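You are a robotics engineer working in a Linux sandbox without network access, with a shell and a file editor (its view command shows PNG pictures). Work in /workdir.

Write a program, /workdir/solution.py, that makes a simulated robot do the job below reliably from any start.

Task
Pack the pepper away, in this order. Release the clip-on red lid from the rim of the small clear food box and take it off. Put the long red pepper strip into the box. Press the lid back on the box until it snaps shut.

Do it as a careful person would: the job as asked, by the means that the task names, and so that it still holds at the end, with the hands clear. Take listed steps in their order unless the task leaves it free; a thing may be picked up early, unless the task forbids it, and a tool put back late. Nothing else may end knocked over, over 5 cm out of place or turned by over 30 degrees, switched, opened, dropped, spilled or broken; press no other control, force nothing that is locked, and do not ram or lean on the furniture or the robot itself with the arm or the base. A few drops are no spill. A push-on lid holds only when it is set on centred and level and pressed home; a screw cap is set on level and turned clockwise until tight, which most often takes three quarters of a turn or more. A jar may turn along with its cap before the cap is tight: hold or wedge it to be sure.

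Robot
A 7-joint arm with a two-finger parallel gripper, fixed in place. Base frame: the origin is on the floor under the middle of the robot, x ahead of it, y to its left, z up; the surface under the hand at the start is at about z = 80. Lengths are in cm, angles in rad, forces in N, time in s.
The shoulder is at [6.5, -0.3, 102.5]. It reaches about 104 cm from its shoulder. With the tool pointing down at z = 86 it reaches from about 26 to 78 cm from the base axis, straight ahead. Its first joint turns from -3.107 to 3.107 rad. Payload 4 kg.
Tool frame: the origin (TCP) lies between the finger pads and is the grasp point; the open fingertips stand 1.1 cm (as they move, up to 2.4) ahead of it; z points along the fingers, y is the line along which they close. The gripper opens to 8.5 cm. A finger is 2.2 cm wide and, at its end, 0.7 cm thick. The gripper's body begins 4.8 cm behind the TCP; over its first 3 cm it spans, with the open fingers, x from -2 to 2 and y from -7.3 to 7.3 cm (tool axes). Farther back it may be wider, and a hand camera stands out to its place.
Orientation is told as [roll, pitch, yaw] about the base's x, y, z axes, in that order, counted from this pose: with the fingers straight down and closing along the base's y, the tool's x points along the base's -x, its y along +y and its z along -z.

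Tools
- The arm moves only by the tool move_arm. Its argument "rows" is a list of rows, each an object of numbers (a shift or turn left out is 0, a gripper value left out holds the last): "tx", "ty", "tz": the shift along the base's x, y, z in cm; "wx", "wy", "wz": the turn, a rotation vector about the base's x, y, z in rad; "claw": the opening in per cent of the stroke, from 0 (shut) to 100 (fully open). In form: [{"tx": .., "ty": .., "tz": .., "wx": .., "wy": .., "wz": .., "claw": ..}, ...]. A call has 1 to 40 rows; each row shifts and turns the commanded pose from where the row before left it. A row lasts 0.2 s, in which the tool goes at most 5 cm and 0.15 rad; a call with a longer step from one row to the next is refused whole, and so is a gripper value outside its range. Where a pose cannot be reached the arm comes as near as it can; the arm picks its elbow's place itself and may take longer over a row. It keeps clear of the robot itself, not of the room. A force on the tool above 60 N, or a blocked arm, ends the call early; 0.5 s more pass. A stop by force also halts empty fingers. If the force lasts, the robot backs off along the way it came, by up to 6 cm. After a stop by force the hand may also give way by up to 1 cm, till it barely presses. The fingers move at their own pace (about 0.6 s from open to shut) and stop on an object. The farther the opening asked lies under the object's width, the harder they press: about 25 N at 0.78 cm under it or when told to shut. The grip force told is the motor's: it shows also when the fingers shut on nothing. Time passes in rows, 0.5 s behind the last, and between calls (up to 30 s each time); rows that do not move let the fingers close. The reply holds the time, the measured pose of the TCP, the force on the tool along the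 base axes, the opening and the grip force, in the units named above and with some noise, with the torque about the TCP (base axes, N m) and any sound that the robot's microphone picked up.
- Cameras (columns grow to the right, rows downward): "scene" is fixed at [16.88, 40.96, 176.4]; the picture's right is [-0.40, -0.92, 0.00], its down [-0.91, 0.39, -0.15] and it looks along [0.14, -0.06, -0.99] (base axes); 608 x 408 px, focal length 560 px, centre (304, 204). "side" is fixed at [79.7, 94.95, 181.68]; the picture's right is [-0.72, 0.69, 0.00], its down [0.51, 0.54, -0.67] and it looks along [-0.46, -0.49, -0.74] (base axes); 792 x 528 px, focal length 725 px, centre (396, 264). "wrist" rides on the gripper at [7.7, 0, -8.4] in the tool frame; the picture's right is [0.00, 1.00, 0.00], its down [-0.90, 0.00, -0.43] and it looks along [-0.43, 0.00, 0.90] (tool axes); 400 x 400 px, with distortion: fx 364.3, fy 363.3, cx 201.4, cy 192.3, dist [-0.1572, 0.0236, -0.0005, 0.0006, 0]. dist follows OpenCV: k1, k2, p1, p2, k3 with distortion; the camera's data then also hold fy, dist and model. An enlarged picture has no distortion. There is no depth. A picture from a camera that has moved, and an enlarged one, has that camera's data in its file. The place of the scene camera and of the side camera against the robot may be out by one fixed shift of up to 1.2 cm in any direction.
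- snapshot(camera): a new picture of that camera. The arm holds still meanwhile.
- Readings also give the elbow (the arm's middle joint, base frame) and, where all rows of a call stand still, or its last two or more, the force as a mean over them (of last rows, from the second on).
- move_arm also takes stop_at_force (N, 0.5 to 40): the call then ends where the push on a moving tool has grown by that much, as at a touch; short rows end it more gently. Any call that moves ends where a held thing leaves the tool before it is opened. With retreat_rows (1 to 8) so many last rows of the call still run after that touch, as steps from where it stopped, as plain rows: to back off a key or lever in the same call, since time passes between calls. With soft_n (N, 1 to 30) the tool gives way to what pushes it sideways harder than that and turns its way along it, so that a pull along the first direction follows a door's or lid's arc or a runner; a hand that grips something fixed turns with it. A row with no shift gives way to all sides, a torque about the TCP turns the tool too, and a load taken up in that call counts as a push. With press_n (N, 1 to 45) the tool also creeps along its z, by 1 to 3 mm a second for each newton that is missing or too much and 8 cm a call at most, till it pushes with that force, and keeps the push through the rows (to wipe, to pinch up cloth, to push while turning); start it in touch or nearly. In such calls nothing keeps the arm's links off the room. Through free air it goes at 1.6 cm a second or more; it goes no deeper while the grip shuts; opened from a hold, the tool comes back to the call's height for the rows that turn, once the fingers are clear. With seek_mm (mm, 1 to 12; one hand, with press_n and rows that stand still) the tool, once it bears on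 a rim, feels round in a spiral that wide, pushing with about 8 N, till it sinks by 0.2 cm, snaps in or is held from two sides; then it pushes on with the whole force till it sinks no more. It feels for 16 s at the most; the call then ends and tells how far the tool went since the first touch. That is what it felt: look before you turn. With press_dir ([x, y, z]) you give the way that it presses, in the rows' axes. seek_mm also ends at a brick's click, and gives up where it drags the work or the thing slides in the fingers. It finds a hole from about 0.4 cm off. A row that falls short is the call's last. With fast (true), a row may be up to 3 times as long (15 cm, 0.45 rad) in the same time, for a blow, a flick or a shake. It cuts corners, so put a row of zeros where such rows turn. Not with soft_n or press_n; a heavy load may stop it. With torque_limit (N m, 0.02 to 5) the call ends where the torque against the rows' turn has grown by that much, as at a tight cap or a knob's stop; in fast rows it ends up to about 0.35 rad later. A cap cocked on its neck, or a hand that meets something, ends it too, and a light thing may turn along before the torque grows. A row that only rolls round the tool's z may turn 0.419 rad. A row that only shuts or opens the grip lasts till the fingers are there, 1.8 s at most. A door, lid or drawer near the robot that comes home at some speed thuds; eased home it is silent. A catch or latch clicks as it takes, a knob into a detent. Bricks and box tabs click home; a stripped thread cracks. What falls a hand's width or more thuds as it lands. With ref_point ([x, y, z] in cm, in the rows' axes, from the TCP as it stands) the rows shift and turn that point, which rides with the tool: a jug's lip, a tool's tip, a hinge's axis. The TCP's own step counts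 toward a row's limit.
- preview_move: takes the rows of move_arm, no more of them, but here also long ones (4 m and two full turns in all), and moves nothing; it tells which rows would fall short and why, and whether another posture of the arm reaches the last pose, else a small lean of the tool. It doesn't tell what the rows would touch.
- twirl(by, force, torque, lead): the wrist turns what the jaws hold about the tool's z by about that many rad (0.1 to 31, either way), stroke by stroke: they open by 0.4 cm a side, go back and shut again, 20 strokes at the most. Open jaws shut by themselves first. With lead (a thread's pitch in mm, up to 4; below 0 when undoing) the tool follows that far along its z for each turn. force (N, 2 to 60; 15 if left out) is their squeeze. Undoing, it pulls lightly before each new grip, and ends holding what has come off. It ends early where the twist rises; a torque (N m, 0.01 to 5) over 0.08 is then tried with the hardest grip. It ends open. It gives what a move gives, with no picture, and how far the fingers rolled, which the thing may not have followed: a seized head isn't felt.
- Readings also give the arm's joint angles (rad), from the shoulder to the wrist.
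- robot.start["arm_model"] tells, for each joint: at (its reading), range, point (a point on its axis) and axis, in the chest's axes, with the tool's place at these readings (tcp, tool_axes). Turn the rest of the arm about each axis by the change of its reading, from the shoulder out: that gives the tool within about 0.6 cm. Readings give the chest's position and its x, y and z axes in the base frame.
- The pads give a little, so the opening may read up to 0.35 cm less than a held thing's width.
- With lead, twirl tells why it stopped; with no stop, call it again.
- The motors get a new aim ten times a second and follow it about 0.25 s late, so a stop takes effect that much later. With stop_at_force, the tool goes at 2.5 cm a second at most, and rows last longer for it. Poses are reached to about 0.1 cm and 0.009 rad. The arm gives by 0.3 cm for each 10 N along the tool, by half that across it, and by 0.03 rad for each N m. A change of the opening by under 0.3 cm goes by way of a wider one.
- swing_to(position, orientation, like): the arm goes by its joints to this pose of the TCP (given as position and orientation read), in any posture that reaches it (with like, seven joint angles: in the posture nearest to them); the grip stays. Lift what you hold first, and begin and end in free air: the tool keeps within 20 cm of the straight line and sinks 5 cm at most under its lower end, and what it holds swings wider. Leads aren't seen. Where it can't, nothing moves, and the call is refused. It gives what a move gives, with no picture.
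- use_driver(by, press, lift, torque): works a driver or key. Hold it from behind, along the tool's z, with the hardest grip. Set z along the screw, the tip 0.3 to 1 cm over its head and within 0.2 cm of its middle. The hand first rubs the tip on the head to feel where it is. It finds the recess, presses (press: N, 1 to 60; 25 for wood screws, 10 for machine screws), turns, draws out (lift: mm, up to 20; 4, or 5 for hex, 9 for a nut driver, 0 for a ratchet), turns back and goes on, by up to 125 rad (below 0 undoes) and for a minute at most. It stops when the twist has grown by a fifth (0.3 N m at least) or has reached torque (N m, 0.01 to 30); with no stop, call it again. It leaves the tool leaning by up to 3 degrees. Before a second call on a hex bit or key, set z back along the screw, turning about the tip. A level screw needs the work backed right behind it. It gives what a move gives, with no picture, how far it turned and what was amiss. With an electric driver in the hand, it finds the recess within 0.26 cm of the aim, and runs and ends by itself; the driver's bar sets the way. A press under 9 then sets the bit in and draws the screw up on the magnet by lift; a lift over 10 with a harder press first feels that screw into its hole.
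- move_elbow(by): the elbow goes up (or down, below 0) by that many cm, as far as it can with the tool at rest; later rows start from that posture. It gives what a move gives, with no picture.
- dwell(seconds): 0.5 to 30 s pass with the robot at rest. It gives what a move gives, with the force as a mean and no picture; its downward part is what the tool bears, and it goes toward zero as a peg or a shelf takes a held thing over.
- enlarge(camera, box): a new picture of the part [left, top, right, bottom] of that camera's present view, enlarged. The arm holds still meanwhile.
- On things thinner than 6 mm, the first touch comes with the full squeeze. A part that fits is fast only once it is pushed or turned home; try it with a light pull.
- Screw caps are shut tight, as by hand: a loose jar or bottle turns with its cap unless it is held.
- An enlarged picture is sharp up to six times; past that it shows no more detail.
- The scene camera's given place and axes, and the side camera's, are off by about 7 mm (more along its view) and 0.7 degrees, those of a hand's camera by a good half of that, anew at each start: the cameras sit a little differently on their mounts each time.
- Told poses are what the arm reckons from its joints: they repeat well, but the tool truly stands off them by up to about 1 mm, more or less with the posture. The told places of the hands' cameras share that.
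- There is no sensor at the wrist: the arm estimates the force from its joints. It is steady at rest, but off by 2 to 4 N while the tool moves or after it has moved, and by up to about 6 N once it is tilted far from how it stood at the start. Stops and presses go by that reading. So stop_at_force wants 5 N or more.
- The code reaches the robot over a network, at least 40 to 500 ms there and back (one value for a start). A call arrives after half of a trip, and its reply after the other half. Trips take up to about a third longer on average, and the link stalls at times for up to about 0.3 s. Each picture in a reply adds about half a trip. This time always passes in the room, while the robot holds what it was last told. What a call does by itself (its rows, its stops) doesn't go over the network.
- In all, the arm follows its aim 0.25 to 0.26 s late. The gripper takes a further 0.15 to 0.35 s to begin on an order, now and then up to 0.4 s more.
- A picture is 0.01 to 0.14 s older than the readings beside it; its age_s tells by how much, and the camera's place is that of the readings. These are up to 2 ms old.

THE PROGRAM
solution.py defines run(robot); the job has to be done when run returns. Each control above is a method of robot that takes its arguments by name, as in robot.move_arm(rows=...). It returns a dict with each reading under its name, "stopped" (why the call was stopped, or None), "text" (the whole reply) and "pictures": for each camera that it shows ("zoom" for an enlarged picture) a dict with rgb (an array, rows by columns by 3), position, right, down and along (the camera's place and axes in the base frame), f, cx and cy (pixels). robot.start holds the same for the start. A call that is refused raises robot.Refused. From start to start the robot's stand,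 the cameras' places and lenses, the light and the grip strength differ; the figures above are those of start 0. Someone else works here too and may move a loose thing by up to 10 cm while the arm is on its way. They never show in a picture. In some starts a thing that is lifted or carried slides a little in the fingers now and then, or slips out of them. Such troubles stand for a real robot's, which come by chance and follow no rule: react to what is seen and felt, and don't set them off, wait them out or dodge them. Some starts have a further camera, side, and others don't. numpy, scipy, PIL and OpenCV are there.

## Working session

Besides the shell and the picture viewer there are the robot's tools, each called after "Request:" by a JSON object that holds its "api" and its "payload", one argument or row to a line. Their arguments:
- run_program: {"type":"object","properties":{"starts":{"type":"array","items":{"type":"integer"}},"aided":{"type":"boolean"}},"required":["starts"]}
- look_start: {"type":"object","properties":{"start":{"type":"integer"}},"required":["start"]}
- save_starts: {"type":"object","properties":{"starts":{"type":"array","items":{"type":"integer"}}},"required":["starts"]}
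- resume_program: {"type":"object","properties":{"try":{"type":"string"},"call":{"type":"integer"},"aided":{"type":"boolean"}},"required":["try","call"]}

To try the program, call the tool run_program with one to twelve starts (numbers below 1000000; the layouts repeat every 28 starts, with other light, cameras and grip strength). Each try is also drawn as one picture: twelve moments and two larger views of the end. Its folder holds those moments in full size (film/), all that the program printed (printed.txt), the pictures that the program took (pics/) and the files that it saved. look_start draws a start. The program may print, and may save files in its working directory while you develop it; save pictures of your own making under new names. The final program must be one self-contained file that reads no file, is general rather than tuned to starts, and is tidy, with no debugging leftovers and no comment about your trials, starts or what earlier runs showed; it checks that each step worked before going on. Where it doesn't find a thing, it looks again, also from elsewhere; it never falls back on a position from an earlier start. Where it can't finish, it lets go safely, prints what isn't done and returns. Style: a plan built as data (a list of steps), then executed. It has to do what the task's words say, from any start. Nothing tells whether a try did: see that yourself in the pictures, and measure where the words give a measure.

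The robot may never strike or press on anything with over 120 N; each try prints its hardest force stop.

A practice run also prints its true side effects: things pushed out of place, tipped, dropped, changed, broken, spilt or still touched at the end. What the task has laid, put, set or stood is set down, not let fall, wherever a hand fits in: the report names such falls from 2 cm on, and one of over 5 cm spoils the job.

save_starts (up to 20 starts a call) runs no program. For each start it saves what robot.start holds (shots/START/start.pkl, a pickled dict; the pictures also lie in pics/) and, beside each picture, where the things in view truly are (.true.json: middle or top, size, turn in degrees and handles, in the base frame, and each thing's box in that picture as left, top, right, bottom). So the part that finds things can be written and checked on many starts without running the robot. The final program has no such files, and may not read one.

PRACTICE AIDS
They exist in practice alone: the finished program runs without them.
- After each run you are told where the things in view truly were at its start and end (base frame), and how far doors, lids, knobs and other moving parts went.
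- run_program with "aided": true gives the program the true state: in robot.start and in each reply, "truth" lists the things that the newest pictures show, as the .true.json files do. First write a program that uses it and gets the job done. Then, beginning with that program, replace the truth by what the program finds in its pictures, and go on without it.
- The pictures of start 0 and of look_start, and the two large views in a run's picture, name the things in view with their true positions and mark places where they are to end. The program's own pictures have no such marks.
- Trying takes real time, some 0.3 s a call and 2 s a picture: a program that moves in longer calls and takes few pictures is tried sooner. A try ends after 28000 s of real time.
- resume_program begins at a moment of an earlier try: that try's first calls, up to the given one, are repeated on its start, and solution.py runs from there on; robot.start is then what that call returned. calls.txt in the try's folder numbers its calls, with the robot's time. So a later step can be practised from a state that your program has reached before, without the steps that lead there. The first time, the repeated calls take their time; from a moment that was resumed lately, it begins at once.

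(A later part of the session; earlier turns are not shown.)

```bash
cd /workdir && cat runs/027_start2/log.txt | cut -c1-230
```

```text
SCENE [16.11820221 53.52716064] 2.364063332265202 [48.31820297 48.85527039] 2.4302109274205903
  #1 t=3 n12 p[18.53, 51.2, 100.43] o[-0.0, 0.44, -0.78] F[1, 0, 1] w8.51/0.0 j[1.2, 0.4, 0.1, 1.5, -0.5, 1.1, 1.5] 
  #2 wrist food box [15.5, 53.7, 83.0] y-45.0 t0 | pepper strip [47.4, 48.8, 81.2] y-45.0 t1 | lid [15.5, 53.7, 85.9] y-45.0 t0
LID {'xy': [15.631, 54.031], 'yaw': 2.35, 'length': 17.629, 'width': 10.119, 'radius': 3.084, 'error': 0.008, 'heading': 2.35, 'z': 85.9}
  #3 t=11 n27 p[12.41, 53.18, 100.43] o[0.0, 0.44, -2.87] F[1, 1, -1] w8.51/0.0 j[1.7, 0.5, -0.0, 1.4, 0.5, 1.2, -1.6] 
  #4 wrist food box [15.5, 53.7, 83.0] y-45.0 t0 | pepper strip [47.4, 48.8, 81.2] y-45.0 t1 | lid [15.5, 53.7, 85.9] y-45.0 t0
LID {'xy': [15.666, 53.574], 'yaw': 2.35, 'length': 17.622, 'width': 10.113, 'radius': 3.078, 'error': 0.008, 'heading': -0.791, 'z': 85.9}
  #5 t=17 n27 p[18.04, 51.7, 100.41] o[0.01, 0.45, -0.78] F[1, 0, 1] w8.51/0.1 j[0.5, 0.7, -1.0, 1.5, 0.2, 1.0, 0.9] 
  #6 wrist food box [15.5, 53.7, 83.0] y-45.0 t0 | pepper strip [47.4, 48.8, 81.2] y-45.0 t1 | lid [15.5, 53.7, 85.9] y-45.0 t0
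LID {'xy': [15.682, 53.994], 'yaw': 2.35, 'length': 17.606, 'width': 10.102, 'radius': 3.069, 'error': 0.008, 'heading': 2.35, 'z': 85.9}
OFFSET [-0.23754713  0.05287647]
  #7 t=19 n3 p[17.96, 51.64, 100.45] o[0.0, 0.44, -0.78] F[2, 0, 0] w8.51/0.0 j[0.5, 0.7, -1.0, 1.5, 0.2, 1.0, 0.9] 
  #8 wrist food box [15.5, 53.7, 83.0] y-45.0 t0 | pepper strip [47.4, 48.8, 81.2] y-45.0 t1 | lid [15.5, 53.7, 85.9] y-45.0 t0
LID {'xy': [15.537, 53.787], 'yaw': 2.35, 'length': 17.607, 'width': 10.104, 'radius': 3.074, 'error': 0.008, 'heading': 2.35, 'z': 85.9}
  #9 t=21 n8 p[25.42, 43.84, 91.02] o[-0.0, 1.09, -0.79] F[0, -2, 1] w8.51/0.0 j[-0.1, 1.3, -1.3, 1.8, 0.1, 0.7, 1.5] 
  #10 t=25 n18 p[24.66, 44.57, 82.55] o[0.0, 1.08, -0.79] F[0, 0, 1] w8.51/0.1 j[-0.1, 1.4, -1.2, 1.8, 0.2, 0.6, 1.6] 
  #11 wrist food box [15.5, 53.7, 83.0] y-45.0 t0 | pepper strip [47.4, 48.8, 81.2] y-45.0 t1 | lid [15.5, 53.7, 85.9] y-45.0 t0
  #12 t=29 n18 p[19.64, 49.63, 82.53] o[0.0, 1.08, -0.8] F[2, -1, 1] w8.51/0.0 j[0.1, 1.4, -1.2, 1.8, 0.2, 0.4, 1.6] 
  #13 wrist food box [15.5, 53.7, 83.0] y-45.0 t0 | pepper strip [47.4, 48.8, 81.2] y-45.0 t1 | lid [15.5, 53.7, 85.9] y-45.0 t0
  #14 t=31 n1 p[19.62, 49.65, 82.56] o[0.0, 1.08, -0.8] F[2, -1, 0] w7.81/27.7 j[0.1, 1.4, -1.2, 1.8, 0.2, 0.4, 1.5] 
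  #15 t=38 n32 p[19.93, 49.42, 82.99] o[0.0, 0.45, -0.79] F[2, 1, 3] w7.71/25.9 j[0.6, 0.8, -0.8, 1.8, 0.2, 0.6, 1.1] heard: pop
  #16 wrist food box [15.3, 54.0, 83.1] y-45.0 t0 | pepper strip [47.4, 48.8, 81.2] y-45.0 t1 | lid [15.2, 54.0, 86.1] y-45.0 t1
  #17 t=40 n1 p[19.85, 49.41, 82.9] o[-0.0, 0.44, -0.8] F[1, 1, 1] w8.51/0.1 j[0.6, 0.8, -0.7, 1.8, 0.2, 0.6, 1.1] 
  #18 t=41 n6 p[20.51, 48.66, 82.93] o[-0.0, 0.44, -0.8] F[0, 0, 0] w8.51/0.1 j[0.6, 0.8, -0.8, 1.8, 0.2, 0.6, 1.1] 
  #19 t=43 n6 p[24.39, 44.77, 83.96] o[-0.0, 0.44, -0.8] F[0, 1, 2] w8.51/0.0 j[0.4, 0.8, -0.8, 1.8, 0.2, 0.6, 1.2] 
  #20 t=44 n4 p[24.42, 44.76, 93.92] o[0.0, 0.44, -0.79] F[0, 0, 0] w8.51/0.0 j[0.3, 0.7, -0.9, 1.7, 0.1, 0.9, 1.2] 
  #21 t=46 n6 p[17.77, 51.49, 100.61] o[-0.0, 0.44, -0.79] F[0, 0, 0] w8.51/0.0 j[0.6, 0.6, -0.9, 1.5, 0.1, 1.0, 1.0] 
  #22 wrist food box [15.2, 54.0, 83.0] y-46.0 t0 | pepper strip [47.4, 48.8, 81.2] y-45.0 t1 | lid [15.2, 54.1, 86.1] y-46.0 t0
LID {'xy': [15.192, 54.132], 'yaw': 2.34, 'length': 17.534, 'width': 10.067, 'radius': 3.058, 'error': 0.008, 'heading': 2.34, 'z': 86.1}
  #23 t=48 n6 p[22.63, 46.46, 92.08] o[0.0, 0.0, -0.8] F[3, 2, 1] w5.82/0.0 j[0.8, 0.6, -0.6, 1.5, 0.4, 1.1, 0.8] 
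  #24 t=51 n11 p[22.52, 46.57, 86.7] o[0.0, 0.0, -0.8] F[0, 1, 2] w5.82/0.1 j[0.9, 0.7, -0.6, 1.6, 0.5, 1.0, 0.7] 
  #25 t=53 n7 p[21.5, 47.62, 86.65] o[-0.0, 0.0, -0.81] F[3, 0, 0] w5.82/0.2 j[0.9, 0.7, -0.6, 1.6, 0.4, 1.0, 0.7] 
  #26 t=54 n1 p[21.51, 47.61, 86.67] o[-0.0, 0.0, -0.81] F[2, 0, 1] w4.99/27.4 j[0.9, 0.7, -0.6, 1.6, 0.4, 1.0, 0.7] 
HOLD (np.float64(9.08015207018489), np.float64(0.5700000000000074))
  #27 wrist food box [15.2, 54.0, 83.0] y-46.0 t0 | pepper strip [47.4, 48.8, 81.2] y-45.0 t1 | lid [15.2, 54.1, 86.1] y-46.0 t0
  #28 t=57 n9 p[21.52, 47.64, 89.91] o[-0.0, 0.0, -0.8] F[0, 1, 0] w4.99/28.0 j[0.9, 0.7, -0.6, 1.5, 0.4, 1.1, 0.7] 
  #29 wrist food box [15.2, 54.1, 83.0] y-46.0 t0 | pepper strip [47.4, 48.8, 81.2] y-45.0 t1 | lid [15.1, 54.0, 89.3] y-45.0 t0
  #30 t=60 n12 p[36.13, 32.52, 89.84] o[0.0, 0.0, -0.8] F[1, 1, 0] w4.99/27.6 j[0.4, 0.6, -0.6, 1.7, 0.4, 1.0, 1.2] 
  #31 wrist food box [15.2, 54.1, 83.0] y-46.0 t0 | pepper strip [47.4, 48.8, 81.2] y-45.0 t1 | lid [29.7, 39.0, 89.2] y-45.0 t0
  #32 t=62 n6 p[36.1, 32.51, 83.43] o[0.0, 0.0, -0.8] F[1, 0, 0] w4.99/28.1 j[0.4, 0.7, -0.6, 1.8, 0.5, 0.8, 1.1] 
  #33 wrist food box [15.2, 54.1, 83.0] y-46.0 t0 | pepper strip [47.4, 48.8, 81.2] y-45.0 t1 | lid [29.7, 38.9, 82.8] y-45.0 t0
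  #34 t=64 n8 p[36.09, 32.47, 82.47] o[-0.0, -0.0, -0.8] F[0, 0, 3] w4.99/28.1 j[0.4, 0.7, -0.6, 1.8, 0.5, 0.8, 1.1] stopped in row 7: the force on the tool changed by as much as was asked; the commanded pos
  #35 t=65 n1 p[36.1, 32.48, 82.47] o[-0.0, -0.0, -0.8] F[1, 0, 2] w6.08/0.0 j[0.4, 0.7, -0.6, 1.8, 0.5, 0.8, 1.1] 
  #36 t=67 n4 p[37.01, 31.55, 82.66] o[-0.0, -0.0, -0.8] F[1, 2, -2] w6.08/0.1 j[0.4, 0.7, -0.6, 1.8, 0.5, 0.8, 1.1] 
  #37 t=68 n5 p[37.01, 31.6, 94.73] o[-0.0, -0.0, -0.8] F[1, 0, 0] w6.08/0.0 j[0.3, 0.5, -0.7, 1.6, 0.4, 1.1, 1.2] 
  #38 t=71 n11 p[17.48, 51.72, 100.05] o[0.0, 0.44, -0.8] F[2, 0, 2] w8.48/0.1 j[0.6, 0.6, -0.9, 1.5, 0.1, 1.0, 1.0] 
  #39 wrist food box [15.2, 54.1, 83.0] y-46.0 t0 | pepper strip [47.4, 48.8, 81.2] y-45.0 t1 | lid [29.7, 38.9, 81.8] y-45.0 t0
  #40 t=73 n6 p[17.47, 51.81, 113.14] o[-0.0, 0.44, -0.8] F[2, 1, 0] w8.48/0.0 j[0.6, 0.5, -0.9, 1.2, 0.0, 1.3, 0.9] 
  #41 wrist food box [15.2, 54.1, 83.0] y-46.0 t0 | pepper strip [47.4, 48.8, 81.2] y-45.0 t1 | lid [29.7, 38.9, 81.8] y-45.0 t0
  #42 scene food box [15.2, 54.1, 83.0] y-46.0 t0 | pepper strip [47.4, 48.8, 81.2] y-45.0 t1 | lid [29.7, 38.9, 81.8] y-45.0 t0
  #43 t=77 n15 p[50.83, 46.74, 95.3] o[-0.0, 0.45, -0.72] F[0, -1, 3] w8.48/0.1 j[0.4, 1.1, -0.8, 0.6, 0.2, 1.6, 1.6] 
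  #44 wrist food box [15.2, 54.1, 83.0] y-46.0 t0 | pepper strip [47.4, 48.8, 81.2] y-45.0 t1 | lid [29.7, 38.9, 81.8] y-45.0 t0
PEP [47.36161804 48.74266815] 2.4201943790866385 7.44376277923584 2.5466883182525635
  #45 t=78 n3 p[47.89, 48.23, 88.23] o[0.0, 0.3, -0.71] F[1, 1, 0] w4.48/0.1 j[0.5, 1.0, -0.7, 0.9, 0.3, 1.3, 1.5] 
  #46 wrist food box [15.2, 54.1, 83.0] y-46.0 t0 | pepper strip [47.4, 48.8, 81.2] y-45.0 t1 | lid [29.7, 38.9, 81.8] y-45.0 t0
  #47 t=81 n11 p[47.92, 48.24, 83.16] o[0.0, 0.3, -0.72] F[1, 1, 2] w4.48/0.1 j[0.5, 1.1, -0.7, 1.0, 0.3, 1.2, 1.5] 
  #48 t=82 n1 p[47.91, 48.24, 83.15] o[0.0, 0.3, -0.72] F[2, 1, 2] w2.88/0.1 j[0.5, 1.1, -0.7, 1.0, 0.3, 1.2, 1.5] 
  #49 t=83 n1 p[47.91, 48.24, 83.15] o[0.0, 0.3, -0.72] F[2, 1, 2] w2.59/0.1 j[0.5, 1.1, -0.7, 1.0, 0.3, 1.2, 1.5] 
  #50 t=85 n1 p[47.91, 48.24, 83.17] o[0.0, 0.3, -0.72] F[1, 0, 1] w2.27/23.4 j[0.5, 1.1, -0.7, 1.0, 0.3, 1.2, 1.5] 
  #51 wrist food box [15.2, 54.1, 83.0] y-46.0 t0 | pepper strip [47.3, 48.8, 81.2] y-45.0 t2 | lid [29.7, 38.9, 81.8] y-45.0 t0
  #52 t=85 n5 p[47.93, 48.24, 83.2] o[0.0, 0.3, -0.72] F[1, -1, 0] w2.4/3.1 j[0.5, 1.1, -0.7, 1.0, 0.3, 1.2, 1.5] stopped in row 1: the held thing left the tool; the commanded pose is now the measured one
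  #53 t=88 n7 p[47.34, 48.72, 91.48] o[-0.0, -0.0, -0.72] F[0, 0, 1] w3.78/0.4 j[0.7, 1.0, -0.5, 0.8, 0.4, 1.4, 1.3] 
  #54 wrist food box [15.2, 54.1, 83.0] y-46.0 t0 | pepper strip [48.3, 48.3, 81.4] y-34.0 t17 | lid [29.7, 38.9, 81.8] y-45.0 t0
  #55 t=89 n18 p[47.35, 48.72, 91.51] o[-0.0, -0.0, -0.72] F[0, 0, -1] w2.27/0.0 j[0.7, 1.0, -0.5, 0.8, 0.4, 1.4, 1.3] stopped in row 1: the held thing left the tool; the commanded pose is now the measured one
  #56 wrist food box [15.2, 54.1, 83.0] y-46.0 t0 | pepper strip [47.7, 47.5, 81.2] y-34.0 t26 | lid [29.7, 38.9, 81.8] y-45.0 t0
  #57 t=96 n35 p[15.14, 54.13, 85.94] o[0.0, 0.0, -0.8] F[1, 1, 1] w2.27/0.0 j[1.1, 0.8, -0.5, 1.4, 0.4, 1.1, 0.6] 
  #58 t=99 n7 p[15.2, 54.11, 84.62] o[-0.0, 0.0, -0.8] F[2, 1, 2] w2.27/0.6 j[1.1, 0.8, -0.5, 1.4, 0.4, 1.0, 0.6] stopped in row 7: the force on the tool changed by as much as was asked; the commanded pos
  #59 wrist food box [6.6, 57.0, 83.0] y-62.0 t0 | pepper strip [47.7, 47.5, 81.2] y-34.0 t26 | lid [29.7, 38.9, 81.8] y-45.0 t0
  #60 t=100 n1 p[15.21, 54.11, 84.62] o[0.0, 0.0, -0.8] F[2, 0, 1] w2.94/0.0 j[1.1, 0.8, -0.5, 1.4, 0.4, 1.0, 0.6] 
  #61 t=102 n8 p[15.22, 54.08, 94.58] o[0.0, 0.0, -0.8] F[1, 1, -1] w2.94/0.1 j[1.1, 0.7, -0.5, 1.3, 0.4, 1.3, 0.7] 
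  #62 t=104 n7 p[17.51, 51.83, 100.15] o[0.0, 0.44, -0.8] F[1, 0, 2] w8.51/0.1 j[0.6, 0.6, -0.8, 1.5, 0.0, 1.0, 1.0] 
  #63 wrist food box [6.5, 57.0, 83.0] y-63.0 t0 | pepper strip [47.7, 47.5, 81.2] y-34.0 t26 | lid [29.7, 38.9, 81.8] y-45.0 t0
  #64 t=110 n27 p[12.0, 53.29, 100.11] o[-0.0, 0.44, -2.88] F[0, 0, 0] w8.51/0.0 j[1.7, 0.5, -0.0, 1.4, 0.5, 1.2, -1.6] 
  #65 wrist food box [6.5, 57.0, 83.0] y-63.0 t0 | pepper strip [47.7, 47.5, 81.2] y-34.0 t26 | lid [29.7, 38.9, 81.8] y-45.0 t0
  #66 scene food box [6.5, 57.0, 83.0] y-63.0 t0 | pepper strip [47.7, 47.5, 81.2] y-34.0 t26 | lid [29.7, 38.9, 81.8] y-45.0 t0
  #67 t=116 n27 p[32.14, 36.68, 96.26] o[0.0, 0.45, -0.8] F[-1, 0, 3] w8.51/0.2 j[-0.1, 0.8, -1.2, 1.7, 0.3, 1.1, 1.2] 
  #68 wrist food box [6.5, 57.0, 83.0] y-63.0 t0 | pepper strip [47.7, 47.5, 81.2] y-34.0 t26 | lid [29.7, 38.9, 81.8] y-45.0 t0
LID {'xy': [29.698, 38.936], 'yaw': 2.342, 'length': 17.618, 'width': 10.125, 'radius': 3.088, 'error': 0.008, 'heading': 2.342, 'z': 81.8}
  #69 t=118 n6 p[37.17, 31.29, 87.82] o[0.0, 0.0, -0.8] F[1, -1, 2] w5.79/0.1 j[0.2, 0.7, -0.9, 1.8, 0.6, 1.0, 1.0] 
  #70 t=121 n11 p[36.96, 31.31, 82.27] o[0.0, 0.0, -0.8] F[1, 0, 2] w5.79/0.0 j[0.3, 0.8, -0.8, 1.8, 0.7, 0.9, 0.9] 
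  #71 t=123 n7 p[36.07, 32.39, 82.36] o[-0.01, -0.0, -0.8] F[1, -1, 0] w5.79/0.1 j[0.3, 0.8, -0.8, 1.8, 0.7, 0.9, 0.9] 
  #72 t=125 n1 p[36.07, 32.38, 82.37] o[-0.01, -0.0, -0.8] F[2, -1, 1] w4.99/27.8 j[0.3, 0.8, -0.8, 1.8, 0.7, 0.9, 0.9] 
HOLD (np.float64(9.142092437161564), np.float64(0.5700000000000074))
  #73 wrist food box [6.5, 57.0, 83.0] y-63.0 t0 | pepper strip [47.7, 47.5, 81.2] y-34.0 t26 | lid [29.6, 38.9, 81.8] y-46.0 t0
  #74 t=127 n7 p[36.06, 32.38, 90.56] o[0.0, -0.0, -0.8] F[1, 1, -1] w4.99/28.1 j[0.2, 0.7, -0.9, 1.7, 0.6, 1.1, 1.0] 
  #75 wrist food box [6.5, 57.0, 83.0] y-63.0 t0 | pepper strip [47.7, 47.5, 81.2] y-34.0 t26 | lid [29.6, 38.9, 90.0] y-46.0 t0
  #76 t=130 n12 p[22.12, 48.21, 90.61] o[-0.25, 0.0, -0.8] F[1, 0, 0] w4.99/27.4 j[0.8, 0.9, -0.9, 1.2, 0.5, 1.5, 0.8] 
  #77 wrist food box [6.5, 57.0, 83.0] y-63.0 t0 | pepper strip [47.7, 47.5, 81.2] y-34.0 t26 | lid [15.6, 54.6, 90.1] y-45.0 t14
  #78 scene food box [6.5, 57.0, 83.0] y-63.0 t0 | pepper strip [47.7, 47.5, 81.2] y-34.0 t26 | lid [15.6, 54.6, 90.1] y-45.0 t14
  #79 t=133 n11 p[22.19, 48.09, 88.0] o[-0.25, 0.0, -0.8] F[0, 1, 4] w4.99/27.6 j[0.8, 1.0, -0.9, 1.2, 0.5, 1.4, 0.7] 
  #80 t=138 n21 p[20.97, 47.01, 86.9] o[0.0, 0.01, -0.8] F[2, 2, 4] w4.99/27.8 j[0.8, 0.8, -0.8, 1.6, 0.6, 1.1, 0.6] 
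  #81 wrist food box [5.9, 56.4, 83.0] y-62.0 t0 | pepper strip [47.7, 47.5, 81.2] y-34.0 t26 | lid [14.6, 53.5, 87.1] y-46.0 t5
  #82 t=139 n1 p[20.93, 47.01, 86.75] o[0.0, -0.0, -0.8] F[2, 0, 2] w6.08/0.1 j[0.8, 0.8, -0.8, 1.6, 0.6, 1.1, 0.5] 
  #83 t=140 n4 p[21.88, 45.99, 86.85] o[0.0, -0.0, -0.8] F[0, 0, 2] w6.08/0.0 j[0.7, 0.8, -0.8, 1.6, 0.6, 1.1, 0.6] 
  #84 t=142 n3 p[21.8, 46.01, 94.9] o[0.0, 0.0, -0.8] F[3, 1, -1] w6.11/0.1 j[0.7, 0.7, -0.9, 1.5, 0.5, 1.2, 0.6] 
  #85 t=144 n7 p[17.57, 51.77, 100.58] o[-0.0, 0.44, -0.8] F[0, 1, 2] w8.48/0.0 j[0.5, 0.7, -1.1, 1.5, 0.3, 1.0, 0.8] 
  #86 wrist food box [5.9, 56.4, 83.0] y-62.0 t0 | pepper strip [47.7, 47.5, 81.2] y-34.0 t26 | lid [14.8, 56.5, 83.8] y-70.0 t40
RECENTRE [14.32035065 56.39544678]
  #87 t=145 n3 p[16.53, 54.15, 100.53] o[0.0, 0.45, -0.8] F[0, 1, 1] w8.48/0.0 j[0.6, 0.7, -1.1, 1.4, 0.4, 1.0, 0.8] 
  #88 wrist food box [5.9, 56.4, 83.0] y-62.0 t0 | pepper strip [47.7, 47.5, 81.2] y-34.0 t26 | lid [14.8, 56.5, 83.8] y-70.0 t40
LID {'xy': [14.314, 56.351], 'yaw': 1.92, 'length': 16.295, 'width': 7.677, 'radius': 3.415, 'error': 0.016, 'heading': 1.92, 'z': 86.1}
  #89 t=147 n6 p[14.33, 56.35, 92.09] o[0.0, -0.0, -0.8] F[1, 1, 1] w0.0/21.3 j[1.1, 0.8, -0.8, 1.2, 0.6, 1.3, 0.5] 
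  #90 t=151 n17 p[14.34, 56.31, 87.97] o[-0.0, 0.0, -0.8] F[0, 1, 2] w0.0/21.4 j[1.0, 0.9, -0.8, 1.3, 0.6, 1.2, 0.5] 
  #91 t=154 n8 p[14.69, 56.65, 87.25] o[0.01, 0.02, -0.81] F[4, 0, 24] w0.0/20.8 j[1.0, 0.9, -0.8, 1.3, 0.6, 1.2, 0.5] 
  #92 t=155 n5 p[14.32, 56.26, 97.71] o[0.0, 0.0, -0.8] F[0, 0, 1] w0.0/21.2 j[1.1, 0.8, -0.8, 1.1, 0.5, 1.4, 0.6] 
  #93 wrist food box [5.7, 56.2, 83.0] y-63.0 t0 | pepper strip [47.7, 47.5, 81.2] y-34.0 t26 | lid [14.4, 56.0, 83.8] y-72.0 t40
SOUNDS ['pop']
```

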